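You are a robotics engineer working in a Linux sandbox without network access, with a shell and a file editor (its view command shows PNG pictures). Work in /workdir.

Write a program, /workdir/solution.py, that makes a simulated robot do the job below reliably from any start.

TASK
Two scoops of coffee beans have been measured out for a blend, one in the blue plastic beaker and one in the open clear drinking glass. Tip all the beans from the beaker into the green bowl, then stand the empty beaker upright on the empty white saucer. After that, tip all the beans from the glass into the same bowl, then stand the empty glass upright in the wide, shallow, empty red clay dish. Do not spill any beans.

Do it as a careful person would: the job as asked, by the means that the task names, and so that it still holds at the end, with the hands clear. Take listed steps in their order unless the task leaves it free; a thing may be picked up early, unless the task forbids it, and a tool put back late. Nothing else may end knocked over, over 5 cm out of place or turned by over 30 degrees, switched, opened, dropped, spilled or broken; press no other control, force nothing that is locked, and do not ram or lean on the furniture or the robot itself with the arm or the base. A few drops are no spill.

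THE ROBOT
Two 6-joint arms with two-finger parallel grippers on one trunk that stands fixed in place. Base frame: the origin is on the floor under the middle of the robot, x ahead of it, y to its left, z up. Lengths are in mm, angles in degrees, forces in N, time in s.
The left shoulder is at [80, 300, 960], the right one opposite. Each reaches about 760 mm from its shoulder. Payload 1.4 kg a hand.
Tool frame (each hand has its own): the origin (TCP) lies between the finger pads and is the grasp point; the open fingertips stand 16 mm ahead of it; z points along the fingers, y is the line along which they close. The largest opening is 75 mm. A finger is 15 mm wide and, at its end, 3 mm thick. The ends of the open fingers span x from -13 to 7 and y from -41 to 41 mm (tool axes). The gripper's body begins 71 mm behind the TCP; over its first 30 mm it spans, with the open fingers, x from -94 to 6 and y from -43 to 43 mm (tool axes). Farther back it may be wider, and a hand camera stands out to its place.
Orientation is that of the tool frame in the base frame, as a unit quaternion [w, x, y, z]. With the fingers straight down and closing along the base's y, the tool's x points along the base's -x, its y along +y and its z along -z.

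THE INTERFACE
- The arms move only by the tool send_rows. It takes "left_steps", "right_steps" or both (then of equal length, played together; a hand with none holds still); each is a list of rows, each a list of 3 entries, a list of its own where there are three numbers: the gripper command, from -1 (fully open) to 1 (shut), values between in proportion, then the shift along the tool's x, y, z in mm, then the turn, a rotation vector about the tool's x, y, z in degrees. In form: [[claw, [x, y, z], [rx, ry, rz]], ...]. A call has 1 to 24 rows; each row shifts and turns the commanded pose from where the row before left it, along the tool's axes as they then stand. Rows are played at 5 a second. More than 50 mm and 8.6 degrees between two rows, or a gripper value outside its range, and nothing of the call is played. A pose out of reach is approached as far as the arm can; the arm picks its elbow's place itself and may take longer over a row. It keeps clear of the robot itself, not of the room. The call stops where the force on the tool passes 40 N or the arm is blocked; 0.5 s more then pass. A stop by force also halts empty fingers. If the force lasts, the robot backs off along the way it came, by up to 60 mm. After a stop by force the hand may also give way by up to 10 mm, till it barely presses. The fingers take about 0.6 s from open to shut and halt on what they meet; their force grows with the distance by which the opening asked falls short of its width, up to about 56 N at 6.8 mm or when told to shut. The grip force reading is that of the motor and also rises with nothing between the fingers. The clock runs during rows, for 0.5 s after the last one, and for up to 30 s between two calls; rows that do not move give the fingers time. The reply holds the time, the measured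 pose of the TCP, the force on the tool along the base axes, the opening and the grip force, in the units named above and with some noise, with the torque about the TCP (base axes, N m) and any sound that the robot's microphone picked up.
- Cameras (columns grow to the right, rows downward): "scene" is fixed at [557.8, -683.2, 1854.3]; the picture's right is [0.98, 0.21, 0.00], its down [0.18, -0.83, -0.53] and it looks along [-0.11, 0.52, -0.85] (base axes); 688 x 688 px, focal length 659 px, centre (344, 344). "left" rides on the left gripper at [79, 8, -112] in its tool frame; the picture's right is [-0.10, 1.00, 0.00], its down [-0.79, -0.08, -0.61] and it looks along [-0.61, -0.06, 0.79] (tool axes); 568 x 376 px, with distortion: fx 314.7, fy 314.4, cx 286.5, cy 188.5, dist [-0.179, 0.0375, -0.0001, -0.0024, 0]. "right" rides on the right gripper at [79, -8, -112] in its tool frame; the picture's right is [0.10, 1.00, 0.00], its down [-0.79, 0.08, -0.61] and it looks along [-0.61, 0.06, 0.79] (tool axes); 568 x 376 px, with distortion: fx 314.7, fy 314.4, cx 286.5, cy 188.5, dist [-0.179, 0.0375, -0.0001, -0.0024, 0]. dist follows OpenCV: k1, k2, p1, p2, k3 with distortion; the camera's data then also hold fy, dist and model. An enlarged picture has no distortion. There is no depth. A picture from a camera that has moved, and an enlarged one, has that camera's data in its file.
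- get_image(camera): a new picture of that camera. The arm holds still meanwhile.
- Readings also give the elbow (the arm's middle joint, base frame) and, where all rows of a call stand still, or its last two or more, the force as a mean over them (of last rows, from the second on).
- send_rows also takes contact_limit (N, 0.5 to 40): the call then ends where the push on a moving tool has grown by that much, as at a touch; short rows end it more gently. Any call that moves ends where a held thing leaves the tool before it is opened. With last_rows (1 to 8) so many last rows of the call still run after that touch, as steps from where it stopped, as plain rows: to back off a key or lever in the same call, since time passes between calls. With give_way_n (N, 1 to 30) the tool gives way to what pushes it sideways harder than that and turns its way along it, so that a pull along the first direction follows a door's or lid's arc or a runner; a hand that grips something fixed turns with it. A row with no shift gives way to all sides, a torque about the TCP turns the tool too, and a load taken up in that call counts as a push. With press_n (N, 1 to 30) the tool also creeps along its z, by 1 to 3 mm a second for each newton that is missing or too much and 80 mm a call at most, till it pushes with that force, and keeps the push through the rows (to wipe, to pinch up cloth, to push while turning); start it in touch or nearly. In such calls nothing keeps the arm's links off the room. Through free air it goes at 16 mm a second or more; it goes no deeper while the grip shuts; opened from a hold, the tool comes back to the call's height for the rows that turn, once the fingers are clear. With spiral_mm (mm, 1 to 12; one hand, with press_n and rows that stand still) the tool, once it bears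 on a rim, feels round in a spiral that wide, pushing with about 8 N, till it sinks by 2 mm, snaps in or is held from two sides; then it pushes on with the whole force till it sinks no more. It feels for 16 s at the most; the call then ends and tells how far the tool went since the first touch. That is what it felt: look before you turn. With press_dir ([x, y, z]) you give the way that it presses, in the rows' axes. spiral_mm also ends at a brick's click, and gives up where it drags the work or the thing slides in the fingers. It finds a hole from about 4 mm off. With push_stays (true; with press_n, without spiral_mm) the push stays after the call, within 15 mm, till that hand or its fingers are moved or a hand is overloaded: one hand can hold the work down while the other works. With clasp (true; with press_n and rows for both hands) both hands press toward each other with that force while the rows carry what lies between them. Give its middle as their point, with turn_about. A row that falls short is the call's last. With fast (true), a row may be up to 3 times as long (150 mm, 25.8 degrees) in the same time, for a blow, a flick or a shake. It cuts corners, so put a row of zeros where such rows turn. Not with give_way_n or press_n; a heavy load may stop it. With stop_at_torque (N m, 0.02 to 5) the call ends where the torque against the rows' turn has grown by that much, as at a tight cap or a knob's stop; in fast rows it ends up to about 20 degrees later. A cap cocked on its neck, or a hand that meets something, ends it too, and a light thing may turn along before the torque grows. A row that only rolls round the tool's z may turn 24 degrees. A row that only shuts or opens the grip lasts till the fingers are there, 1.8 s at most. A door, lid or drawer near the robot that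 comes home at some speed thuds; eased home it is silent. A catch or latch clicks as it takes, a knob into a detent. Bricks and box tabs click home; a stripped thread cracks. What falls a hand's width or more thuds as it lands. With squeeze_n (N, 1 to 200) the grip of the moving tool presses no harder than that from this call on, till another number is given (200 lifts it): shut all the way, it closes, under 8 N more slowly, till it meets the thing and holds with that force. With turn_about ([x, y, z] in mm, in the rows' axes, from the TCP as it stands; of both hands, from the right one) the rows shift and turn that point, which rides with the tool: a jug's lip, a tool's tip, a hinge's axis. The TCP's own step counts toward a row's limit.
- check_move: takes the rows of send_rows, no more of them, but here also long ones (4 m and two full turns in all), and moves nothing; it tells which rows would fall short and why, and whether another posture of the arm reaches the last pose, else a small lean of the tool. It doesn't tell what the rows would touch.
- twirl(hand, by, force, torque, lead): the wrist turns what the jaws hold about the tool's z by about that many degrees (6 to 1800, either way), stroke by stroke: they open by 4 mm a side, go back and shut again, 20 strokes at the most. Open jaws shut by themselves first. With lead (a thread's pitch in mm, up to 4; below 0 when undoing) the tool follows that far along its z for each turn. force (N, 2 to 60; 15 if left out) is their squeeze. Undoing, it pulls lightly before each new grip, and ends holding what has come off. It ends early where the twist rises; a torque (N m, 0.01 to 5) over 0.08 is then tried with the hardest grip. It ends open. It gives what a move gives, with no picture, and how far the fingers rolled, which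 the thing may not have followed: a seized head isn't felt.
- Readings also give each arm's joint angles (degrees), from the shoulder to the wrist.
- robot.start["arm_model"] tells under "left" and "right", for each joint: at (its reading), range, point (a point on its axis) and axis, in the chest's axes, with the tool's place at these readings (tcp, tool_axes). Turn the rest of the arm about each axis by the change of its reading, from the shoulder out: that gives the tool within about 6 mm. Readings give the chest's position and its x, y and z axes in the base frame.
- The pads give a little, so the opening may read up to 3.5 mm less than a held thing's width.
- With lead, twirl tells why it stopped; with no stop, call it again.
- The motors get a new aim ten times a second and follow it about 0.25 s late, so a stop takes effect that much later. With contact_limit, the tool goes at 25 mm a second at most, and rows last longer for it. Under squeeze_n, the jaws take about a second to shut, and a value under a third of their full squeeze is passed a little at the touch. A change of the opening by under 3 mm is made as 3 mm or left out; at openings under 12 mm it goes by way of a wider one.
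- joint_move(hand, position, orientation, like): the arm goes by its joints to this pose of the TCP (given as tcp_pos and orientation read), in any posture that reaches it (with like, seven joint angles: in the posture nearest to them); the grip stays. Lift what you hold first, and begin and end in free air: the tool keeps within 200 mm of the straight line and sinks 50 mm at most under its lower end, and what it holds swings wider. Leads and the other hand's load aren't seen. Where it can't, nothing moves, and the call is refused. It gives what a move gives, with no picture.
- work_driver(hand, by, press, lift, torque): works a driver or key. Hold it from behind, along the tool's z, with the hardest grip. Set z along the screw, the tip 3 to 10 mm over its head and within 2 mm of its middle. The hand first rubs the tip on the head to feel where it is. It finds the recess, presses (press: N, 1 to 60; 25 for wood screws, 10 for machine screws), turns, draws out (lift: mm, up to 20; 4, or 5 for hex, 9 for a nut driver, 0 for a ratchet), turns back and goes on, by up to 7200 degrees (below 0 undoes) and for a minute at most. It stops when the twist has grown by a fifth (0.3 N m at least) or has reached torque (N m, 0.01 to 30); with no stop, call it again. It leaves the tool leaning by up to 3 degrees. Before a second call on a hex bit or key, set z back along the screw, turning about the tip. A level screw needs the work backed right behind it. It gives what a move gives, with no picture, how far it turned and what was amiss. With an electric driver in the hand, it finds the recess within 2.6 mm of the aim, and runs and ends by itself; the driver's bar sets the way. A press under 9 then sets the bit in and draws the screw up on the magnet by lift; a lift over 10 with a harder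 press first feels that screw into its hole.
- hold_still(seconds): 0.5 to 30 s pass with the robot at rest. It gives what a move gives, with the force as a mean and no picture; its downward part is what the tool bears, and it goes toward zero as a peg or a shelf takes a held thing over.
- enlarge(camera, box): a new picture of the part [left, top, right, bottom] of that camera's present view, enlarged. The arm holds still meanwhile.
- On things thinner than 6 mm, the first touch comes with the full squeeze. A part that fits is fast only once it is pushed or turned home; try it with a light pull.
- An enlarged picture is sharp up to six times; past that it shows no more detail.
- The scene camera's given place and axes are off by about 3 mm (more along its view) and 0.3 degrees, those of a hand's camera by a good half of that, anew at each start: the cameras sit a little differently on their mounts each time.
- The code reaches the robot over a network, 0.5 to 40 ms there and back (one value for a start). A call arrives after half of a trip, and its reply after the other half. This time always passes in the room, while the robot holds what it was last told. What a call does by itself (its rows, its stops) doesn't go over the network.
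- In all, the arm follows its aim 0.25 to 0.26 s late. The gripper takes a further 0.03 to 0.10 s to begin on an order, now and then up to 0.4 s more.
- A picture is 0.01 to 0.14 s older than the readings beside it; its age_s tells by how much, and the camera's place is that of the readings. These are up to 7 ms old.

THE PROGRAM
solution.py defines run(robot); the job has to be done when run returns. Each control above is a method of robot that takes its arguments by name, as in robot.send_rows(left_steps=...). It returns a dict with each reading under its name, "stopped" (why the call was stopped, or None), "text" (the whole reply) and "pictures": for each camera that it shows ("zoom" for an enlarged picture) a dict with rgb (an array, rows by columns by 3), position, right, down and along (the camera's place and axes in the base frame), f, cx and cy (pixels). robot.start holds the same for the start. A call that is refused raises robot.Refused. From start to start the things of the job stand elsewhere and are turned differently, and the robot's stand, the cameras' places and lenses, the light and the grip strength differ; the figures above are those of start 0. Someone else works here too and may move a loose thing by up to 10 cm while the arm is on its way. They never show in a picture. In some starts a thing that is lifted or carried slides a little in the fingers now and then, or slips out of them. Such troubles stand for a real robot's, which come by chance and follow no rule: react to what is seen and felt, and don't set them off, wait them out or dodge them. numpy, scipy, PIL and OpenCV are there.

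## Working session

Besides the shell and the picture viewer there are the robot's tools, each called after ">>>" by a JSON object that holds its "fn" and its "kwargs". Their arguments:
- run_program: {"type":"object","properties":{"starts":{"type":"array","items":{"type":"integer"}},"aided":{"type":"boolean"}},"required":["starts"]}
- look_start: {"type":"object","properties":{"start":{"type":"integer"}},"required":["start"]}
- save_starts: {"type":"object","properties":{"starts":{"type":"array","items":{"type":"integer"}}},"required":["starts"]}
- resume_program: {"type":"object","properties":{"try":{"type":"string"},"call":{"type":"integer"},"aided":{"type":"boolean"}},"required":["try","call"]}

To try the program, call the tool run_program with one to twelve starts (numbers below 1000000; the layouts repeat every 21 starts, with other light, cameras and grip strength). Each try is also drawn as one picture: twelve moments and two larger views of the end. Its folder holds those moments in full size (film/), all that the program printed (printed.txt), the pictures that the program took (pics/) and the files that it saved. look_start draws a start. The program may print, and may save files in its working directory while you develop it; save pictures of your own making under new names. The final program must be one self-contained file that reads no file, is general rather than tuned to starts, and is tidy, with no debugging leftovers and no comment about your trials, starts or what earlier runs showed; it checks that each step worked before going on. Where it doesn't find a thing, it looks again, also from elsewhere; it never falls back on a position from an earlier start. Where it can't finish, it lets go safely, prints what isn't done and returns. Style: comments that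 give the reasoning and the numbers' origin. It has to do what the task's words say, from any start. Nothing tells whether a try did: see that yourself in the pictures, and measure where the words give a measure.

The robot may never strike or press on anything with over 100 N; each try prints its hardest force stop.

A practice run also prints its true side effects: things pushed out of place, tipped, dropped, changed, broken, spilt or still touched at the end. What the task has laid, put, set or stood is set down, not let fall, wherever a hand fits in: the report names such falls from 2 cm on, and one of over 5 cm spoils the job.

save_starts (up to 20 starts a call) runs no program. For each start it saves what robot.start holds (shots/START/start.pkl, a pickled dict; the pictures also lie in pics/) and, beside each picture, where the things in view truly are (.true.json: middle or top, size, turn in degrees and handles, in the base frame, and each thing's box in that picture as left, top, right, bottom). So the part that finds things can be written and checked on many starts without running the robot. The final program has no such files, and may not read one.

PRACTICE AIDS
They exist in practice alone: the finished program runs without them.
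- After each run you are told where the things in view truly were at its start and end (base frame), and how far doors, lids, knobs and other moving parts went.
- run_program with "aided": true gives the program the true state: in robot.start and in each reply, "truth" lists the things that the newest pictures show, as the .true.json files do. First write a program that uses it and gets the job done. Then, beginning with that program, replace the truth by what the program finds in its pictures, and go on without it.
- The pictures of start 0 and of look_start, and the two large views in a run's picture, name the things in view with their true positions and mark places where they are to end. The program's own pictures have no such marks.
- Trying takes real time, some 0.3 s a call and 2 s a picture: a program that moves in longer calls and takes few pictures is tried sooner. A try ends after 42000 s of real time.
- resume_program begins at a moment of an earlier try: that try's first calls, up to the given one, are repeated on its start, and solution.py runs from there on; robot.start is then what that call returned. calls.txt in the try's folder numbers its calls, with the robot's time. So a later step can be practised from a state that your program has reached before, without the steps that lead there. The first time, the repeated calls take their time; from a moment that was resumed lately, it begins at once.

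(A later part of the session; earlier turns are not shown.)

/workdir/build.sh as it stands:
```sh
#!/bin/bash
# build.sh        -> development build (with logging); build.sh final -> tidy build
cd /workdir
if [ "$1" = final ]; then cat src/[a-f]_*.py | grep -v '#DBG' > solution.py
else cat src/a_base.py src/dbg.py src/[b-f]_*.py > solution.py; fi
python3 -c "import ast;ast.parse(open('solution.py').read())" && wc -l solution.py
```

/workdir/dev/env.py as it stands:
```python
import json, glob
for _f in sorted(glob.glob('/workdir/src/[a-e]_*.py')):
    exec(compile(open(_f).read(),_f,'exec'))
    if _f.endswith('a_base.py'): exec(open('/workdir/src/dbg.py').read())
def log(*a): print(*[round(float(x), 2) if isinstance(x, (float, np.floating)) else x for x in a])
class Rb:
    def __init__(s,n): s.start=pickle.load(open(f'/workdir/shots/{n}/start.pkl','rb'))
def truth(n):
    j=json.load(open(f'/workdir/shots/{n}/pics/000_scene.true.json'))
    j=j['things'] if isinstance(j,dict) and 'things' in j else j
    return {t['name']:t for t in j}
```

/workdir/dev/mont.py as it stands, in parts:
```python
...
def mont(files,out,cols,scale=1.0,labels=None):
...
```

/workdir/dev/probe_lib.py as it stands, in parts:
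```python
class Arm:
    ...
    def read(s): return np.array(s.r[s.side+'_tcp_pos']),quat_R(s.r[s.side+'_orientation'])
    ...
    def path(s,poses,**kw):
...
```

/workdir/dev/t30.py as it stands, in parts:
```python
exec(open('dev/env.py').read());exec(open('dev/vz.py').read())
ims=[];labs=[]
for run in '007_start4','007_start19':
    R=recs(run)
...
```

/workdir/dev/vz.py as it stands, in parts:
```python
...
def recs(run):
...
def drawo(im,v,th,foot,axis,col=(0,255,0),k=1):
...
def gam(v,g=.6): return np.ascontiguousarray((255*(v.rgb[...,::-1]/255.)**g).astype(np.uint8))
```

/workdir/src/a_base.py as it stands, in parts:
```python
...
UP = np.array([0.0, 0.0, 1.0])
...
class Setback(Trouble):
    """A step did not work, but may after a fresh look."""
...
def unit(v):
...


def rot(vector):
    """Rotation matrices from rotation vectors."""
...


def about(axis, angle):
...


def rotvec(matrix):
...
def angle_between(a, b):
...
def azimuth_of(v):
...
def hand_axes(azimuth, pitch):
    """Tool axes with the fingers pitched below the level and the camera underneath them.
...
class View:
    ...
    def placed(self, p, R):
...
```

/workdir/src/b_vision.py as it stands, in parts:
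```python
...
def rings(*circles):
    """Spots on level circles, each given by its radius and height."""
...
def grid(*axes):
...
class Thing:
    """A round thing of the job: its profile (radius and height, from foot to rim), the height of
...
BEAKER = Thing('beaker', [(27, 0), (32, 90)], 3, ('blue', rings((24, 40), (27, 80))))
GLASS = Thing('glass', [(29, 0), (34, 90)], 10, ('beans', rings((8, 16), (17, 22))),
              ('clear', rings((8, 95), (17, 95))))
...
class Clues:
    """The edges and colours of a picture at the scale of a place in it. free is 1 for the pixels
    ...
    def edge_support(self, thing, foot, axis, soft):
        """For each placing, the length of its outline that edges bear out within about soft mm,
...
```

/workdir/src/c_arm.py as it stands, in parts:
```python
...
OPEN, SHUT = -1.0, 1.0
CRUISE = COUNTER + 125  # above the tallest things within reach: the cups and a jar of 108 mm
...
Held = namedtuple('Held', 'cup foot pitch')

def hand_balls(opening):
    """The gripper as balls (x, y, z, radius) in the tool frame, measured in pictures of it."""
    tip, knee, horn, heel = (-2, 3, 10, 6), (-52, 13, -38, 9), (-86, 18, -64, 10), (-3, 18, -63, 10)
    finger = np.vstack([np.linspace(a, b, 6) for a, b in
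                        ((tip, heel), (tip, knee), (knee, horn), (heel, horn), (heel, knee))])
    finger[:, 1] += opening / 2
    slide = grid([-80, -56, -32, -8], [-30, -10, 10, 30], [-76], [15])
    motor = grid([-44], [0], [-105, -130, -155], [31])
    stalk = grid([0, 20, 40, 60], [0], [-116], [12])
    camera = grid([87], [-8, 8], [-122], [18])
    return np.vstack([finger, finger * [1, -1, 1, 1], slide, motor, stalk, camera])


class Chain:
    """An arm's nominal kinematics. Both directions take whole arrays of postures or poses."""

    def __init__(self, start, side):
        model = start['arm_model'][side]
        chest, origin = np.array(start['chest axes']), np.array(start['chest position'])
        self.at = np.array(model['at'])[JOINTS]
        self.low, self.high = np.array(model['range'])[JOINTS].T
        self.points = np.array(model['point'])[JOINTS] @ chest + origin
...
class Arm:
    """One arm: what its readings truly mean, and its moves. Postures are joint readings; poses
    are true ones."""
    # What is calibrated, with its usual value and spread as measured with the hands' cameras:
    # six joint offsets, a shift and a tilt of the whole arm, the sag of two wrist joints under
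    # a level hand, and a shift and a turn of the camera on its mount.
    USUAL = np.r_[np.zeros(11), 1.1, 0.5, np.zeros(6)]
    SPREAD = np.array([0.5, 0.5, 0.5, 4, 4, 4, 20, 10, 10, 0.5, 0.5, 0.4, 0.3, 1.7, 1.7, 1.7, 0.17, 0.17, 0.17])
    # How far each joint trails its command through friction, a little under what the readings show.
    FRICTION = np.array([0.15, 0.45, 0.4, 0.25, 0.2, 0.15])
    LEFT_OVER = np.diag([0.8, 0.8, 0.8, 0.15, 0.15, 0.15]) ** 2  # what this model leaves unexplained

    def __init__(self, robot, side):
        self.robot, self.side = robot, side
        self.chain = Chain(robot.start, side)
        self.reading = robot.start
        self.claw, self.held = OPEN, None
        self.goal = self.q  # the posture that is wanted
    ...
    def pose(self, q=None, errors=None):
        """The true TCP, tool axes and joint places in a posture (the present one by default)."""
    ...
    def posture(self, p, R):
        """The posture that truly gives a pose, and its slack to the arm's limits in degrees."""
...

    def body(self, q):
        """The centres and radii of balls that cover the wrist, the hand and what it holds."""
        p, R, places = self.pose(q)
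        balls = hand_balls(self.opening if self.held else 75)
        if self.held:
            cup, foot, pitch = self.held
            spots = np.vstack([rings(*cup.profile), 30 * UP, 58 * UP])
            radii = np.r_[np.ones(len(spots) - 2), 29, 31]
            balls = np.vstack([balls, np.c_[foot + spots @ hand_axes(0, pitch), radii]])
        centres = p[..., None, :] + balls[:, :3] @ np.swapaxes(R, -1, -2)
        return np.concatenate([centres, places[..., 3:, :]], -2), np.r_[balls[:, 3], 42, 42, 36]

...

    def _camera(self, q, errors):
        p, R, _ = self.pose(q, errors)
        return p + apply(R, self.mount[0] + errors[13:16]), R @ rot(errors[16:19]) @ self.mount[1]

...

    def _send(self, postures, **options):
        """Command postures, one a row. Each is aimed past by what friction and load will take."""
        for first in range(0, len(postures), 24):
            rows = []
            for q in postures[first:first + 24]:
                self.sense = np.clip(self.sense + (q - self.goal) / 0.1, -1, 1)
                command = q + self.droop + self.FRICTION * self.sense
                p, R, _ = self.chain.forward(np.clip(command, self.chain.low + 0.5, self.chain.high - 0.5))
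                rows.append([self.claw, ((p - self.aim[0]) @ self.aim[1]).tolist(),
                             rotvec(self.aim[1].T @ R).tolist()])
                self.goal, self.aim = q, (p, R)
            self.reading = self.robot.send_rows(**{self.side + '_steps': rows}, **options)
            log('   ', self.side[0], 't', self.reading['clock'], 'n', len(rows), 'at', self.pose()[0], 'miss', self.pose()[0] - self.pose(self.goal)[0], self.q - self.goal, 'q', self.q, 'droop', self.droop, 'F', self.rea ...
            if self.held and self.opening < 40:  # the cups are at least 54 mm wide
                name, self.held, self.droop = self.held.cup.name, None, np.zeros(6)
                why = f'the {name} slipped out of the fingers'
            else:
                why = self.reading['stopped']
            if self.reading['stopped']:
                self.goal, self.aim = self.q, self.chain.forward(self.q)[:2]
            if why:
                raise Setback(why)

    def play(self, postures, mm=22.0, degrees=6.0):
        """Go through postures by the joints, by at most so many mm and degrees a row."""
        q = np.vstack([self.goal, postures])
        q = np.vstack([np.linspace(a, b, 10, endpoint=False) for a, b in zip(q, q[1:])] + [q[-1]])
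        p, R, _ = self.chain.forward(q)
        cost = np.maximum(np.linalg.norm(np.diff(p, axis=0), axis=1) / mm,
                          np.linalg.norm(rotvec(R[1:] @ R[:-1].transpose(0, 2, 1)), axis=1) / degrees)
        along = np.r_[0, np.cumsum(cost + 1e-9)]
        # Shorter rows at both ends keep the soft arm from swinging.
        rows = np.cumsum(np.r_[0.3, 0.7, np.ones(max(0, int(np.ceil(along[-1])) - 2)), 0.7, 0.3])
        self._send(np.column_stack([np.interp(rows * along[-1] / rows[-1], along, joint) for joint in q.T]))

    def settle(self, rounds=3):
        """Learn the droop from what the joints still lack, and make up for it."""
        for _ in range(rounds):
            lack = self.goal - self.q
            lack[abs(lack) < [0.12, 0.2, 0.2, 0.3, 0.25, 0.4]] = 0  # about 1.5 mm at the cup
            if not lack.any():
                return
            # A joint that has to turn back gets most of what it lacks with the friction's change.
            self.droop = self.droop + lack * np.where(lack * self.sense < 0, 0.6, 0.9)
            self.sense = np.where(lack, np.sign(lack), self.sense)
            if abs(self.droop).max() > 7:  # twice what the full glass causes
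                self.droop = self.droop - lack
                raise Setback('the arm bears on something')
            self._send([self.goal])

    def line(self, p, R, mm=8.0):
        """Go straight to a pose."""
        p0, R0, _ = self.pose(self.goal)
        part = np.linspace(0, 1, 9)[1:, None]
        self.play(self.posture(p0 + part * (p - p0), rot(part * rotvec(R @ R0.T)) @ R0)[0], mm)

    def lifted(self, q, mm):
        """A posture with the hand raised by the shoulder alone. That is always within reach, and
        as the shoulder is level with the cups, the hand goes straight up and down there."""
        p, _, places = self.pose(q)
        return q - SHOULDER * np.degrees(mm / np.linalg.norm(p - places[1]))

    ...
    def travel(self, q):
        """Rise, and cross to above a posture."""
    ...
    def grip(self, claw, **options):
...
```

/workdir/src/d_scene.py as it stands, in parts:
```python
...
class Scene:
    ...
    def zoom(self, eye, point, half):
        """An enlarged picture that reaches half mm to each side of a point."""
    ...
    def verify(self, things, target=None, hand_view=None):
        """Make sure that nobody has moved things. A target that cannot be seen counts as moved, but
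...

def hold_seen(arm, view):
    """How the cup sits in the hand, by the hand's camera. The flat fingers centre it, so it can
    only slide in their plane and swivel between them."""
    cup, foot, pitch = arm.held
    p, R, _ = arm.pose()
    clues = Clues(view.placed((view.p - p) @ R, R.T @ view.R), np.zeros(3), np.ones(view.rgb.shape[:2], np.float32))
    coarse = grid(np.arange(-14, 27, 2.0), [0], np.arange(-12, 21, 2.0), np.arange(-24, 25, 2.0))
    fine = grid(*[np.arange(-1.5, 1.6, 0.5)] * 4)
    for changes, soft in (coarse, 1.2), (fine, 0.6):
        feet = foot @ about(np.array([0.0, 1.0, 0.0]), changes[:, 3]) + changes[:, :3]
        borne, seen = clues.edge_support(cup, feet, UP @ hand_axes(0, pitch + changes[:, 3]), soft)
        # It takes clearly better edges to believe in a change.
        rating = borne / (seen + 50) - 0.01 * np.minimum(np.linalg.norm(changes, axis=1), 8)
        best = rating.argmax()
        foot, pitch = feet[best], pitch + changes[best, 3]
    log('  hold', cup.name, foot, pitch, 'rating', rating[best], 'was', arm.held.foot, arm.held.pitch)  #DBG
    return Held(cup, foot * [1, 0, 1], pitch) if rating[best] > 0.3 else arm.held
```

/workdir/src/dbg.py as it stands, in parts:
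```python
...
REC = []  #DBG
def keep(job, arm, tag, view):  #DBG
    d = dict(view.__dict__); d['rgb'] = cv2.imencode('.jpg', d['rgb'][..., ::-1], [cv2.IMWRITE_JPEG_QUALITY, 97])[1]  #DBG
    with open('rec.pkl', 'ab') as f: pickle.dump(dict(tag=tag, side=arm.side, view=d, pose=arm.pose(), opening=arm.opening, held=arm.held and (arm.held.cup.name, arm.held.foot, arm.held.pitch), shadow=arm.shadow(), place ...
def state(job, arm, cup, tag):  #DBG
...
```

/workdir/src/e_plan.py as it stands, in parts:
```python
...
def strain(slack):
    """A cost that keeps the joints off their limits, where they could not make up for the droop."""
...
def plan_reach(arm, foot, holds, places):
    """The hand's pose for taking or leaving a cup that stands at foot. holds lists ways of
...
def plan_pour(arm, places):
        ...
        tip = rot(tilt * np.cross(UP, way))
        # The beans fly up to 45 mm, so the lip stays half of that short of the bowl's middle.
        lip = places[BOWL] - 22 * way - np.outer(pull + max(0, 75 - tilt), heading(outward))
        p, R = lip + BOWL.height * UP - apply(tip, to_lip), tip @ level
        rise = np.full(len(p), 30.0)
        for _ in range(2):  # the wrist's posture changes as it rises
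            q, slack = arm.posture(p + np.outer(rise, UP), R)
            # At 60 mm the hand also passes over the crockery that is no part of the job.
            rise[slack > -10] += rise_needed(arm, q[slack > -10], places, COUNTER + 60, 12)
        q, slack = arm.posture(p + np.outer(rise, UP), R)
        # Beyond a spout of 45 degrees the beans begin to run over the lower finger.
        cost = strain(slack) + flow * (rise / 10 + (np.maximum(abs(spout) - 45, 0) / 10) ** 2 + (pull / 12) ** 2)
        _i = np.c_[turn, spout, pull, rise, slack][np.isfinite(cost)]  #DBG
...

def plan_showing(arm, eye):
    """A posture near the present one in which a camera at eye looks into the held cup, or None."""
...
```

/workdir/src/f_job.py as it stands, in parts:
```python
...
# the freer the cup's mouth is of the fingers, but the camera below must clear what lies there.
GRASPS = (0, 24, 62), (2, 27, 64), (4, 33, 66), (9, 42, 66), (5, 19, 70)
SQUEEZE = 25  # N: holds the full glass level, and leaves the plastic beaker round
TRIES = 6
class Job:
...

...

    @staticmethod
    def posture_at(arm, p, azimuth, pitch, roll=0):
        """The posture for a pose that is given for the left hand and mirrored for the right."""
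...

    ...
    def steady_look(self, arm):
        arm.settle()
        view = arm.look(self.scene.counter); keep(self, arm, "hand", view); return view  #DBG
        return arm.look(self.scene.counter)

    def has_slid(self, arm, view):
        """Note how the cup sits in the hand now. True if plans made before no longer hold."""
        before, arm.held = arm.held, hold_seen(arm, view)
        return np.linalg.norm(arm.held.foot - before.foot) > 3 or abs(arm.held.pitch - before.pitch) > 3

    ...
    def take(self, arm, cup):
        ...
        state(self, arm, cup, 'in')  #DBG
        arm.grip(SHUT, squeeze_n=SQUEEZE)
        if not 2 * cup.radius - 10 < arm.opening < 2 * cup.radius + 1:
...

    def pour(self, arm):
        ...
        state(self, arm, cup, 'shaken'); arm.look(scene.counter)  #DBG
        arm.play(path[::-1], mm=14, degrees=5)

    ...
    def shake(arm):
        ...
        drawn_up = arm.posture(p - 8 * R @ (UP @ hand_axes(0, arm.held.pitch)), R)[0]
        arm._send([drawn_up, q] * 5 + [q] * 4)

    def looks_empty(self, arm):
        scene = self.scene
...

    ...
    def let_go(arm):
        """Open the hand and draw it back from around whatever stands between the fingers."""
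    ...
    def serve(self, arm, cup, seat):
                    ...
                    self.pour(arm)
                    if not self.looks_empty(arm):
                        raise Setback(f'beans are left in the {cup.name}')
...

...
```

>>> {"fn": "run_program", "kwargs": {"starts": [19], "aided": true}}

```text
start 19: the program ran to its end; ended at 229 s after 250 calls; force stops 0; side effects: none; picture: runs/008_start19/film.png
truly, at the start (base frame, mm): tooth mug middle [520.0, 75.0, 945.0], turned -12.0 degrees; green bowl middle [647.0, -65.0, 938.0], turned 83.0 degrees; saucer middle [596.0, 334.0, 908.0], turned -37.0 degrees; juice glass middle [511.0, -174.0, 945.0], turned -77.0 degrees; clay dish middle [639.0, -341.0, 918.0], turned -76.0 degrees; cutlery top drawer middle [602.0, 350.0, 760.0], slid to 0.0 (shut 0.0, open 270.0); linen top drawer middle [601.0, -260.0, 738.0], slid to 0.0 (shut 0.0, open 270.0); cutlery second drawer middle [602.0, 350.0, 597.0], slid to 0.0 (shut 0.0, open 270.0); sauce bowl middle [770.0, 310.0, 930.0], turned 90.0 degrees; small clay dish middle [760.0, 470.0, 920.0], turned 90.0 degrees; orange half middle [790.0, -440.0, 930.0], turned 90.0 degrees; tomato middle [800.0, 180.0, 928.0], turned 88.0 degrees; linen middle drawer middle [597.0, -260.0, 512.0], slid to -0.0 (shut 0.0, open 270.0); tomato middle [802.0, 121.0, 926.0], turned 93.0 degrees
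truly, at the end (base frame, mm): tooth mug middle [520.0, 75.0, 945.0], turned -12.0 degrees; green bowl middle [647.0, -65.0, 938.0], turned 83.0 degrees; saucer middle [596.0, 334.0, 908.0], turned -37.0 degrees; juice glass middle [511.0, -174.0, 945.0], turned -77.0 degrees; clay dish middle [639.0, -341.0, 918.0], turned -76.0 degrees; cutlery top drawer middle [602.0, 350.0, 760.0], slid to 0.0 (shut 0.0, open 270.0); orange half middle [790.0, -440.0, 930.0], turned 90.0 degrees; lid of the coffee beans jar middle [800.0, -100.0, 1004.0], turned -90.0 degrees; orange half middle [790.0, -520.0, 930.0], turned 90.0 degrees; walnut middle [846.0, -246.0, 916.0], turned -90.0 degrees; cutlery second drawer middle [602.0, 350.0, 597.0], slid to 0.0 (shut 0.0, open 270.0); small board middle [830.0, -480.0, 906.0], turned 90.0 degrees; walnut middle [870.0, -263.0, 918.0], turned 5.0 degrees; orange half middle [870.0, -440.0, 930.0], turned 90.0 degrees; jar of coffee beans middle [800.0, -100.0, 954.0], turned -90.0 degrees; sauce bowl middle [770.0, 310.0, 930.0], turned 90.0 degrees
truly, parts that move: cutlery top drawer slides from 0 (shut) to 270 (open) mm: 0 at the start, 0 to 0 on the way, 0 at the end; linen top drawer slides from 0 (shut) to 270 (open) mm: 0 at the start, 0 to 0 on the way, 0 at the end; cutlery second drawer slides from 0 (shut) to 270 (open) mm: 0 at the start, 0 to 0 on the way, 0 at the end; linen middle drawer slides from 0 (shut) to 270 (open) mm: -0 at the start, -0 to -0 on the way, -0 at the end
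```

```bash
cd /workdir; grep RES runs/008_start19/log.txt | tr -s ' ' | cut -c1-220
```

```text
RES joint 2 cmd [ 0.25 0.5 0.75 1. 1.25 1.5 1.75 2. 1.75 1.5 1.25 1. 0.75 0.5 0.25 0. -0.25 -0.5 -0.75 -1. 0. ]
RES q 1 [-0.4 -0.3 -0.4 -0.4 -0.3 -0.4 -0.4 -0.4 -0.3 -0.3 -0.3 -0.3 -0.3 -0.2 -0.2 -0.1 -0.2 -0.2 -0.2 -0.1 -0.1]
RES q 2 [ 0.2 0.2 1. 1.7 1.4 1.7 1.8 2.2 1.6 1.7 1. 0.8 0.4 0.2 -0.3 0. -0.6 -0.5 -1. -1.2 -0.3]
RES q 3 [ 0.3 0.3 -0.2 -0.5 -0.1 -0.3 -0.3 -0.1 0.3 0.1 0.4 0.5 0.5 0.6 0.5 0.2 0.3 0.3 0.3 0.5 0.2]
RES n 1 [1. 2. 3. 2. 1. 0. 1.3 0. 1.3 0. ] [1.1 1.4 3. 1.8 1.1 0.4 0.7 0.2 1.3 0.8]
RES n 4 [1. 2. 3. 2. 1. 0. 1.3 0. 1.3 0. ] [1.2 2.4 3.5 2.6 1.3 0.1 1.9 0.3 1.3 0.2]
RES joint 1 cmd [ 0.25 0.5 0.75 1. 1.25 1.5 1.75 2. 1.75 1.5 1.25 1. 0.75 0.5 0.25 0. -0.25 -0.5 -0.75 -1. 0. ]
RES q 1 [-0.3 -0.2 -0.3 -0.3 0.4 0.5 0.8 0.8 0.8 0.8 0.9 0.8 0.8 0.7 0.5 0.6 0.3 -0.2 -0.2 -0.2 -0.3]
RES q 2 [ 0.2 0.3 0.3 0.8 0.5 0.5 0.4 0.7 1.1 0.9 -0.3 -0.1 -0.1 0. 0.3 -0.1 0. 0.1 -0.3 -0.3 -0.1]
RES q 3 [ 0.2 0.3 0.2 -0.2 0.1 0.1 0. -0.3 -0.4 -0.3 0.4 0.2 0.4 0.4 0.2 0.6 0.5 0.3 0.6 0.6 0.5]
RES n 1 [1. 2. 3. 2. 1. 0. 1.3 0. 1.3 0. ] [0.1 0.7 1.8 1.7 1.6 0.5 0.5 0.4 0.6 0.6]
RES n 4 [1. 2. 3. 2. 1. 0. 1.3 0. 1.3 0. ] [0.5 0.8 1.6 1.7 1.5 1. 1.1 0.6 0.8 0.5]
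RES joint 3 cmd [ 0.25 0.5 0.75 1. 1.25 1.5 1.75 2. 1.75 1.5 1.25 1. 0.75 0.5 0.25 0. -0.25 -0.5 -0.75 -1. 0. ]
RES q 1 [0.4 0.4 0.1 0.1 0.2 0.2 0.2 0.2 0.2 0.1 0.2 0.2 0.1 0.2 0.1 0.2 0.1 0.1 0.2 0.1 0.1]
RES q 2 [ 0.2 0.2 0.6 0.5 -0.1 0. -0.2 -0.1 -0.1 0. -0.2 -0.7 -0.4 -0.7 -0.2 -0.4 -0.4 -0.4 -0.6 -0.4 0.1]
RES q 3 [ 0.4 0.7 0.6 0.7 1.7 1.7 2.3 2.2 2.2 1.7 1.9 1.8 1.6 1.7 0.8 0.8 0.3 0.3 0.4 -0.1 0.4]
RES n 1 [1. 2. 3. 2. 1. 0. 1.3 0. 1.3 0. ] [0.9 2.5 3. 3.1 1.8 0.5 1.3 0.4 0.7 0.8]
RES n 4 [1. 2. 3. 2. 1. 0. 1.3 0. 1.3 0. ] [1.4 2.5 3.5 3.3 2.1 0.8 1.8 0.8 1.2 0.8]
RES joint 2 cmd [ 0.25 0.5 0.75 1. 1.25 1.5 1.75 2. 1.75 1.5 1.25 1. 0.75 0.5 0.25 0. -0.25 -0.5 -0.75 -1. 0. ]
RES q 1 [0.5 0.5 0.3 0.3 0.3 0.3 0.3 0.2 0.2 0.2 0.2 0.2 0.2 0.1 0.1 0.1 0.1 0.1 0.1 0.1 0.1]
RES q 2 [-0.5 -0.2 0.3 0.6 1.1 1.1 1.3 1.9 1.9 1.8 1.4 1.3 0.9 0.9 0.5 0.4 -0.1 -0.2 -0.4 -0.5 -0.4]
RES q 3 [1.2 0.9 0.6 0.5 0.5 0.5 0.6 0.5 0.6 0.6 0.7 0.6 0.6 0.6 0.7 0.7 0.8 0.9 0.2 0.2 0.2]
RES n 1 [1. 2. 3. 2. 1. 0. 1.3 0. 1.3 0. ] [0.8 1.6 2.1 2.1 1.2 0.5 0.9 0.6 0.6 0.6]
RES n 4 [1. 2. 3. 2. 1. 0. 1.3 0. 1.3 0. ] [0.7 2.1 3.2 2.4 1.8 0.8 1.3 1. 1.5 0.7]
RES joint 1 cmd [ 0.25 0.5 0.75 1. 1.25 1.5 1.75 2. 1.75 1.5 1.25 1. 0.75 0.5 0.25 0. -0.25 -0.5 -0.75 -1. 0. ]
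RES q 1 [-0.4 -0.4 -0.4 -0.4 -0.3 0. 0.4 0.5 0.5 0.5 0.5 0.5 0.4 0.4 0.1 -0.1 -0.6 -0.6 -0.7 -0.8 -0.8]
RES q 2 [0.6 0.6 0.6 0.6 0.6 0.6 0.5 0.5 0.5 0.5 0.5 0.5 0.5 0.5 0.6 0.6 0.6 0.6 0.5 0.3 0.2]
RES q 3 [0.7 0.7 0.6 0.6 0.5 0.5 0.5 0.4 0.4 0.4 0.4 0.4 0.4 0.4 0.4 0.6 0.6 0.6 0.6 0.7 0.7]
RES n 1 [1. 2. 3. 2. 1. 0. 1.3 0. 1.3 0. ] [-0.3 0.8 1.6 1.5 1.2 -0.1 0. -0.1 -0.1 -0.2]
RES n 4 [1. 2. 3. 2. 1. 0. 1.3 0. 1.3 0. ] [-0.1 0.5 1.4 1.4 1.1 -0.2 -0.1 -0.2 -0.1 -0.2]
RES joint 3 cmd [ 0.25 0.5 0.75 1. 1.25 1.5 1.75 2. 1.75 1.5 1.25 1. 0.75 0.5 0.25 0. -0.25 -0.5 -0.75 -1. 0. ]
RES q 1 [-0.2 -0.3 -0.4 -0.4 -0.4 -0.4 -0.4 -0.4 -0.4 -0.4 -0.4 -0.4 -0.4 -0.4 -0.4 -0.4 -0.4 -0.4 -0.4 -0.4 -0.4]
RES q 2 [0.5 0.5 0.5 0.5 0.5 0.5 0.5 0.5 0.5 0.5 0.4 0.4 0.4 0.4 0.2 0.2 0.2 0.2 0.2 0.2 0.2]
RES q 3 [0.6 0.9 0.9 1.3 1.3 1.7 2.1 2.1 2.2 2.2 2.2 2. 1.7 1.7 1.6 1.4 1.4 0.3 0.3 0.1 0.5]
RES n 1 [1. 2. 3. 2. 1. 0. 1.3 0. 1.3 0. ] [0.8 1.7 2.6 2.6 1.9 0.8 1.4 0.9 1.2 0.9]
RES n 4 [1. 2. 3. 2. 1. 0. 1.3 0. 1.3 0. ] [1.3 2.5 2.7 3. 2.2 1.4 1.3 1.2 1.6 1. ]
```

```bash
cd /workdir && cat > dev/t31.py <<'E'
exec(open('dev/env.py').read());exec(open('dev/vz.py').read())
def fit(r,h,parts):
    view=r['view'];p,R,_=r['pose'];foot,pitch=h[1],h[2]
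    clues = Clues(view.placed((view.p - p) @ R, R.T @ view.R), np.zeros(3), np.ones(view.rgb.shape[:2], np.float32))
    coarse = grid(np.arange(-14, 21, 2.0), [0], np.arange(-10, 17, 2.0), np.arange(-24, 25, 3.0))
    fine = grid(*[np.arange(-1.5, 1.6, 0.75)] * 4)
    for changes, soft in (coarse, 0.9), (fine, 0.5):
        feet = foot @ about(np.array([0.0, 1.0, 0.0]), changes[:, 3]) + changes[:, :3]
        borne, seen = np.sum([clues.edge_support(c, feet, UP @ hand_axes(0, pitch + changes[:, 3]), soft) for c in parts],0)
        rating = borne / (seen + 50)
        best = rating.argmax()
        foot, pitch = feet[best], pitch + changes[best, 3]
    ax=UP@hand_axes(0,pitch)
    return foot,pitch,rating[best],foot+90*ax,foot+45*ax
CAV=Thing('c',[(27,10),(31.5,90)],0,None)
ims=[]
for run in '007_start4','007_start19':
    R=recs(run)
    idx=[i for i,r in enumerate(R) if r['tag']=='hand' and r['held'] and r['held'][0]=='glass']
    h=R[idx[0]]['held']
    for i in idx:
        a=fit(R[i],h,[GLASS]);b=fit(R[i],h,[GLASS,CAV])
        log(run,i,'outer',a[1],a[2],a[3],a[4],'both',b[1],b[2],b[3],b[4])
        if i in (idx[0],idx[2],idx[-1]):
            r=R[i];v=r['view'];p,Rm,_=r['pose'];im=cv2.resize(gam(v,.7),None,fx=2,fy=2,interpolation=cv2.INTER_CUBIC)
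            for c,col in (GLASS,(0,255,0)),(CAV,(0,0,255)): drawo(im,v,c,p+Rm@b[0],Rm@(UP@hand_axes(0,b[1])),col,k=2)
            ims.append(im[0:580,350:800])
mont(ims,'pics/t31.png',3)
E
python3 dev/t31.py
```

```text
007_start4 27 outer 24.64 0.71 [-28.1  -0.8  -8.5] [12.8 -0.8 10.3] both 22.39 0.64 [-28.4   0.   -7.3] [13.2  0.   9.8]
007_start4 29 outer 25.39 0.64 [-28.    0.   -7.6] [12.6  0.  11.7] both 22.39 0.57 [-28.4   0.   -6.6] [13.2  0.  10.5]
007_start4 39 outer 28.39 0.69 [-33.8  -1.5  -5.1] [ 5.8 -1.5 16.3] both 25.39 0.67 [-27.3  -1.5  -8.3] [13.4 -1.5 11. ]
007_start4 40 outer 25.39 0.72 [-30.6  -1.5   0.8] [10.  -1.5 20.1] both 28.39 0.69 [-29.1  -1.5  -2.2] [10.5 -1.5 19.2]
007_start4 41 outer 28.39 0.71 [-34.4  -1.5  -5.2] [ 5.2 -1.5 16.2] both 31.39 0.66 [-28.4  -1.5 -12.3] [10.  -1.5 11.1]
007_start4 42 outer 28.39 0.67 [-30.2  -1.5  -0. ] [ 9.4 -1.5 21.4] both 30.64 0.69 [-28.7  -1.5  -2.7] [10.  -1.5 20.3]
007_start4 43 outer 24.64 0.68 [-39.5   0.    0.6] [ 1.4  0.  19.4] both 28.39 0.71 [-29.1  -1.5  -3. ] [10.5 -1.5 18.4]
007_start4 44 outer 30.64 0.67 [-39.3   0.  -13.3] [-0.5  0.   9.6] both 29.14 0.57 [-38.9  -0.8 -13.8] [ 0.5 -0.8  8.1]
007_start4 45 outer 25.39 0.65 [-33.5   0.8  -2.5] [ 7.2  0.8 16.8] both 22.39 0.64 [-32.3   0.8  -1.2] [ 9.3  0.8 15.9]
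007_start4 46 outer 28.39 0.45 [-39.5  -0.8 -12.5] [ 0.  -0.8  8.9] both 40.39 0.42 [-35.7  -0.8 -23.1] [-1.4 -0.8  6. ]
007_start19 24 outer 23.59 0.72 [-27.1   0.   -4.9] [14.2  0.  13.1] both 25.09 0.64 [-26.5   0.   -6.6] [14.3  0.  12.5]
007_start19 26 outer 23.59 0.63 [-27.1   0.   -4.2] [14.2  0.  13.8] both 20.59 0.54 [-18.1   0.    6. ] [24.   0.  21.8]
007_start19 38 outer 28.09 0.69 [-32.   -0.8  -2.5] [ 7.7 -0.8 18.7] both 26.59 0.64 [-32.   -0.8  -2.3] [ 8.2 -0.8 17.9]
007_start19 39 outer 28.09 0.72 [-32.   -0.8  -2.5] [ 7.7 -0.8 18.7] both 28.09 0.67 [-32.   -0.8  -3.1] [ 7.7 -0.8 18.1]
007_start19 40 outer 34.09 0.48 [-35.9   0.   -3.1] [ 1.4  0.  22.1] both 46.09 0.45 [-37.4   0.  -17. ] [-6.2  0.  15.4]
```

View /workdir/pics/t31.png

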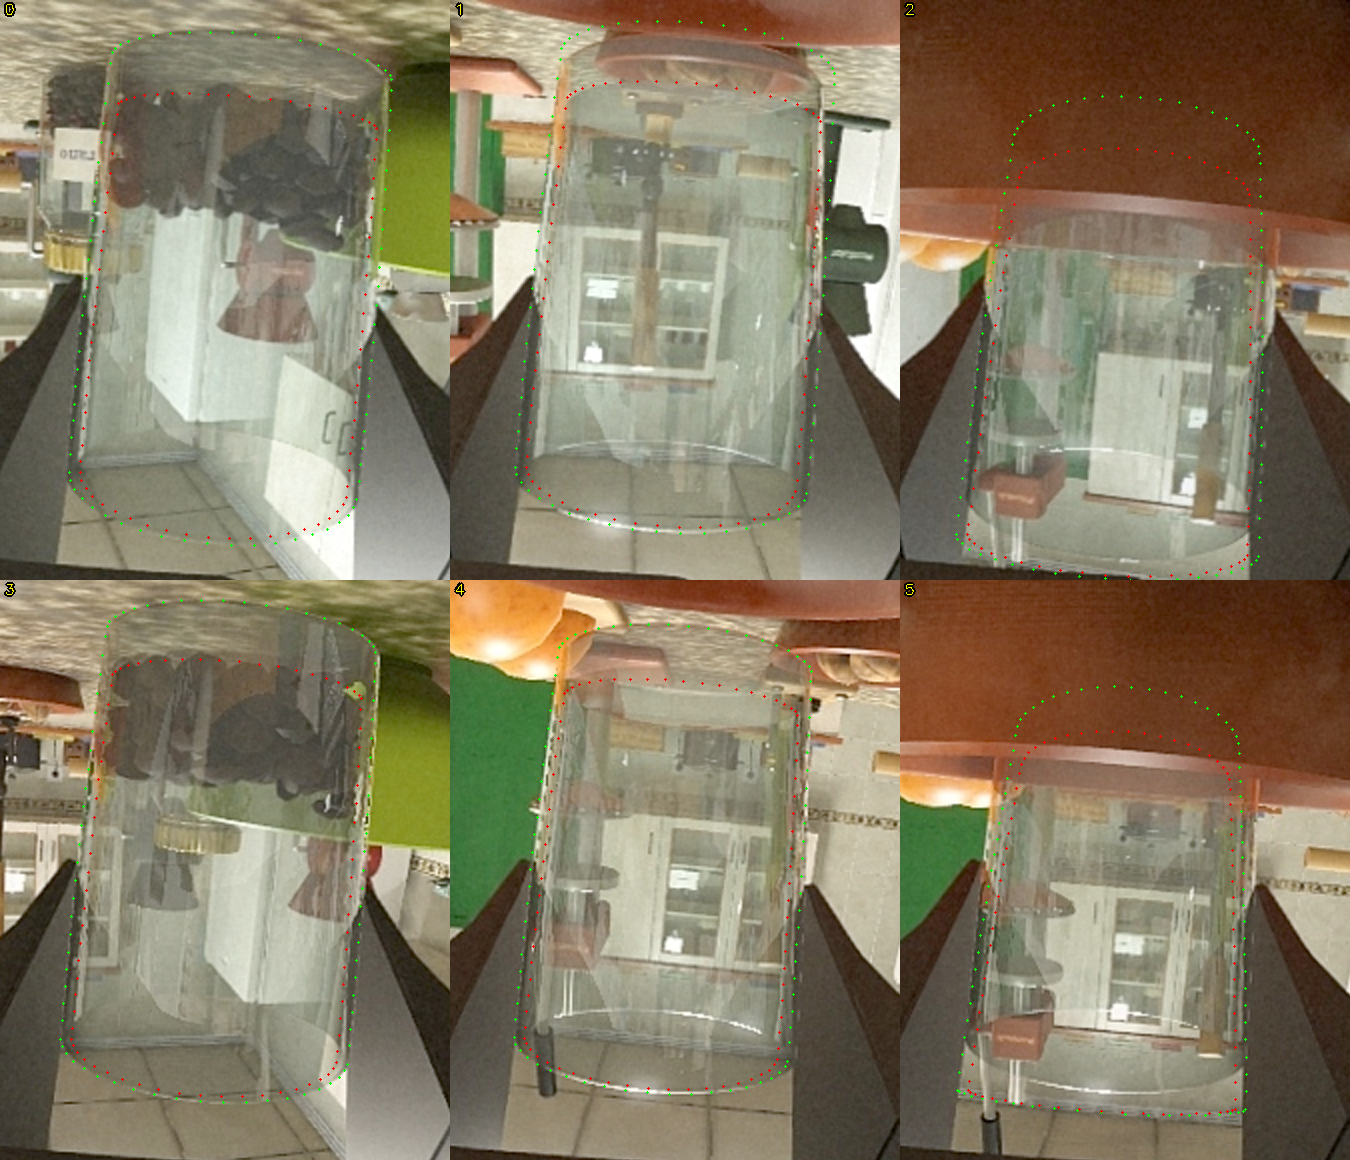

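```bash
cd /workdir && cat > dev/ed.py <<'E'
def sub(f, a, b):
    s = open(f).read(); assert s.count(a) == 1, (f, s.count(a), a[:60]); open(f, 'w').write(s.replace(a, b))
def between(f, a, z, b):
    """replace from the start of a up to (not including) z"""
    s = open(f).read(); assert s.count(a) == 1, (f, s.count(a), a[:60]); i = s.index(a); j = len(s) if z is None else s.index(z, i + len(a))
    open(f, 'w').write(s[:i] + b + s[j:])
A, B, C, D, E, F, G = ['/workdir/src/' + n + '.py' for n in 'a_base b_vision c_arm d_scene e_plan f_job dbg'.split()]
E
cat > /tmp/e1.py <<'E'
exec(open('/workdir/dev/ed.py').read())
between(C, 'def hand_balls', 'class Chain', '''def hand_balls(opening):
    """The gripper as balls (x, y, z, radius) in the tool frame, measured in pictures of it. Each
    finger is a wedge that widens from its tip to a base of 100 by 28 mm."""
    corners = (-89, 5, -53, 6), (-89, 23, -53, 6), (-58, 19, -52, 10), (-28, 19, -53, 10), (1, 23, -55, 6)
    finger = np.linspace((-3, 0, 10, 7), corners, 7).reshape(-1, 4)[4:] + [0, opening / 2, 0, 0]
    slide = grid([-83, -57, -31, -5], [-45, -15, 15, 45], [-70], [14])
    motor = grid([-44], [0], [-105, -130, -155], [31])
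    stalk = grid([0, 20, 40, 60], [0], [-116], [12])
    camera = grid([87], [-8, 8], [-122], [18])
    return np.vstack([finger, finger * [1, -1, 1, 1], slide, (-78, 0, -95, 18), motor, stalk, camera])


''')
sub(C, '[0.15, 0.45, 0.4, 0.25, 0.2, 0.15]', '[0.15, 0.55, 0.15, 0.35, 0.2, 0.15]')
between(C, '    def body(self, q):', '    def _camera', '''    def body(self, q, bare=False):
        """The centres and radii of balls that cover the wrist, the hand and (unless bare) its cup."""
        p, R, places = self.pose(q)
        balls = hand_balls(self.opening if self.held else 75)
        if self.held and not bare:
            cup, foot, pitch = self.held
            spots = np.vstack([rings(*cup.profile), 30 * UP, 58 * UP])
            radii = np.r_[np.ones(len(spots) - 2), 29, 31]
            balls = np.vstack([balls, np.c_[foot + spots @ hand_axes(0, pitch), radii]])
        centres = p[..., None, :] + balls[:, :3] @ np.swapaxes(R, -1, -2)
        return np.concatenate([centres, places[..., 3:, :]], -2), np.r_[balls[:, 3], 42, 42, 36]

    def shadow(self, sought=None):
        """Balls that cover the whole arm as it stands, and its cup unless that is what is sought."""
        centres, radii = self.body(self.q, bare=self.held and self.held.cup is sought)
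        places = self.pose()[2]
        links = np.linspace(places[1:5], places[2:6], 8).reshape(-1, 3)
        return np.vstack([centres, links]), np.r_[radii, np.tile([50, 60, 45, 40], 8)]

    def cup_pose(self):
        """The foot and the axis of the held cup."""
        p, R, _ = self.pose()
        return p + R @ self.held.foot, R @ (UP @ hand_axes(0, self.held.pitch))

''')
between(C, '    def settle(', '    def line(', '''    def settle(self, rounds=3):
        """Learn the droop from what the joints still lack, and make up for it."""
        for _ in range(rounds):
            (p, R, _), (p_goal, R_goal, _) = self.pose(), self.pose(self.goal)
            if np.linalg.norm((p - p_goal) / [2, 2, 4]) < 1 and np.linalg.norm(rotvec(R @ R_goal.T)) < 0.8:
                return  # the joints' sticking allows no better, least of all in height
            lack = self.goal - self.q
            lack[abs(lack) < [0.12, 0.2, 0.2, 0.3, 0.25, 0.4]] = 0  # about 1.5 mm at the cup
            # A joint that has to turn back gets much of what it lacks with the friction's change.
            droop = self.droop + lack * np.where(lack * self.sense < 0, 0.6, 0.85)
            if abs(droop).max() > 7:  # twice what the full glass causes
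                raise Setback('the arm bears on something')
            self.droop, self.sense = droop, np.where(lack, np.sign(lack), self.sense)
            self.send([self.goal])

''')
s = open(C).read().replace('self._send(', 'self.send(').replace('def _send(', 'def send('); open(C, 'w').write(s)
s = open(F).read().replace('arm._send(', 'arm.send('); open(F, 'w').write(s)
between(D, '\n\ndef hold_seen', None, '''
    def hold_seen(self, arm, hand_view):
        """How the cup sits in the hand, by the hand's camera and the scene camera together. The
        flat fingers centre it, so it can only slide in their plane and swivel between them."""
        cup, foot, pitch = arm.held
        p, R, _ = arm.pose()
        cameras = (Clues(hand_view, p, np.ones(hand_view.rgb.shape[:2], np.float32)),
                   self.clues(self.zoom(self.overhead, p, 110), cup, p))
        keep(self, arm, 'holdh', cameras[0].view); keep(self, arm, 'holds', cameras[1].view)  #DBG
        coarse = grid(np.arange(-12, 23, 2.0), [0], np.arange(-10, 17, 2.0), np.arange(-24, 25, 3.0))
        fine = grid(*[np.arange(-1.5, 1.6, 0.75)] * 4)
        # The scene camera's edges are taken softer, for the hand's own place is uncertain to it.
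        for changes, softs in (coarse, (1.0, 1.5)), (fine, (0.6, 1.2)):
            feet = foot @ about(np.array([0.0, 1.0, 0.0]), changes[:, 3]) + changes[:, :3]
            axes = UP @ hand_axes(0, pitch + changes[:, 3])
            borne, seen = np.sum([clues.edge_support(cup, feet, axes, soft) for clues, soft in zip(cameras, softs)], 0)
            # It takes clearly better edges to believe in a change.
            rating = borne / (seen + 50) - 0.006 * np.minimum(np.linalg.norm(changes, axis=1), 15)
            best = rating.argmax()
            foot, pitch = feet[best], pitch + changes[best, 3]
        log('  hold', cup.name, foot, pitch, 'rating', rating[best], 'was', arm.held.foot, arm.held.pitch)  #DBG
        return Held(cup, foot * [1, 0, 1], pitch) if rating[best] > 0.3 else arm.held
''')
sub(F, 'hold_seen(arm, view)', 'self.scene.hold_seen(arm, view)')
sub(F, "GRASPS = (0, 24, 62), (2, 27, 64), (4, 33, 66), (9, 42, 66), (5, 19, 70)", "GRASPS = (0, 29, 51), (3, 34, 52), (7, 40, 56), (12, 45, 64), (8, 24, 60)")
sub(F, "SQUEEZE = 25  # N: holds the full glass level, and leaves the plastic beaker round", "SQUEEZE = {BEAKER: 25, GLASS: 45}  # N: the plastic stays round, and the heavy glass does not swivel")
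sub(F, "squeeze_n=SQUEEZE)", "squeeze_n=SQUEEZE[cup])")
sub(F, "arm.play(path[::-1], mm=14, degrees=5)", "arm.play(arm.lifted(path[::-1], 15), mm=14, degrees=5)  # higher, as friction now drags the other way")
sub(C, "np.degrees(mm / np.linalg.norm(p - places[1]))", "np.degrees(mm / np.linalg.norm(p - places[..., 1, :], axis=-1, keepdims=True))")
sub(E, "COUNTER + 60, 12)", "COUNTER + 60, 13)")
between(E, 'def plan_showing', None, '''def plan_showing(arm, eye, backdrop):
    """A posture in which a camera at eye looks into the held cup, with a given place behind it."""
    _, foot, pitch = arm.held
    sight = unit(eye - backdrop)
    turn, height = grid(np.arange(-60, 61, 5), [30, 60]).T
    where = backdrop + np.outer(CRUISE + height - backdrop[2], sight / sight[2])
    tip = rot(unit(np.cross(UP, sight)) * angle_between(UP, sight))
    R = tip @ hand_axes(azimuth_of(where - arm.pose()[2][0]) + turn, pitch)
    q, slack = arm.posture(where - R @ foot, R)
    cost = strain(slack) + abs(turn) / 10 + height / 10
    return q[cost.argmin()] if np.isfinite(cost.min()) else None
''')
between(F, '    def looks_empty', '    @staticmethod\n    def let_go', '''    def looks_empty(self, arm, seat):
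        scene = self.scene
        q = plan_showing(arm, scene.overhead[1].p, scene.places[seat])
        log('show', q)  #DBG
        if q is not None:
            arm.travel(q)
            arm.settle()
            view = scene.zoom(scene.overhead, arm.cup_pose()[0], 80)
            keep(scene, arm, 'show', view)  #DBG
        return True

    def set_down(self, arm, foot, seat=None):
        scene, cup = self.scene, arm.held.cup
        for measured in False, True:
            # Should the cup have swivelled so far that the camera would land first, it may be set
            # down leaning a little: it rocks upright from 25 degrees and more.
            holds = [(lean * 3, arm.held._replace(pitch=arm.held.pitch + lean)) for lean in (0, 3, 6, 10, 15)]
            p, R = plan_reach(arm, foot, holds, scene.places)
            q = arm.posture(p, R)[0]
            if not measured:
                arm.travel(q)
                scene.verify(scene.places)
            arm.play([arm.lifted(q, 60)], mm=10)  # above the dish's rim, which would hide the foot
            view = self.steady_look(arm)
            scene.verify([seat] if seat else [], seat, view)
            state(self, arm, cup, 'high')  #DBG
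            if measured or not self.has_slid(arm, view):
                break
        arm.play([arm.lifted(q, 16)], mm=8)
        scene.verify([seat] if seat else [], seat, self.steady_look(arm))
        arm.play([arm.lifted(q := arm.posture(p, R)[0], 12)], mm=8)
        state(self, arm, cup, 'hover')  #DBG
        # The forces are too rough to feel the landing, but the hand stops following its command.
        # The soft arm presses with only about 2 N for each centimetre that it lags.
        for depth in range(6, 37, 5):
            arm.play([arm.lifted(q, -depth)], mm=2.5)
            if arm.pose()[0][2] - arm.pose(arm.goal)[0][2] > 9:
                break
        state(self, arm, cup, 'pressed')  #DBG
        if abs(arm.pose()[0][2] - p[2]) > 12:
            raise Setback(f'the {cup.name} did not land where it should')
        arm.goal, arm.droop, arm.sense = arm.q, np.zeros(6), np.zeros(6)  # neither carry nor press
        arm.grip(SHUT)
        state(self, arm, cup, 'down')  #DBG
        scene.places[cup], arm.held = foot, None
        self.let_go(arm)
        state(self, arm, cup, 'left')  #DBG

''')
sub(F, 'self.looks_empty(arm)', 'self.looks_empty(arm, seat)')
sub(F, 'keep(self, arm, "hand", view)', 'keep(self.scene, arm, "hand", view)')
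sub(G, 'def keep(job, arm', 'def keep(scene, arm')
sub(G, 'shadow=arm.shadow(), places={t.name: p for t, p in job.scene.places.items()}', 'shadow=arm.shadow(arm.held and arm.held.cup), places={t.name: p for t, p in scene.places.items()}')
s = open(G).read().replace('keep(job, a', 'keep(job.scene, a'); open(G, 'w').write(s)
E
python3 /tmp/e1.py && ./build.sh && cat dev/t19.py
```

```text
1105 solution.py
exec(open('dev/env.py').read());exec(open('dev/vz.py').read())
def holds(cup): return [(c,Held(cup,np.array([5,0,-h])@hand_axes(0,t),t)) for c,t,h in ((0, 24, 62), (2, 27, 64), (4, 33, 66), (9, 42, 66), (5, 19, 70))]
for n in (1,4,5,19):
    T=truth(n);r=Rb(n);P={th:np.r_[T[NAMES[th.name]]['centre'][:2],900] for th in THINGS};print(n)
    for side,cup,seat in (('left',BEAKER,SAUCER),('right',GLASS,DISH)):
        A=Arm(r,side);c=P.pop(cup);p,R=plan_reach(A,c,holds(cup),P);A.goal=A.posture(p,R)[0];A.reading=dict(A.reading);A.reading[side+'_opening']=62
        A.held=Held(cup,(c-p)@R,np.degrees(np.arcsin(-R[2,2])));t=time.time();q=plan_pour(A,P);t=time.time()-t
        P[cup]=c;del P[cup];plan_reach(A,P[seat]+seat.floor*UP,[(0,A.held)],P);P[cup]=P[seat]+seat.floor*UP
print(t)
```

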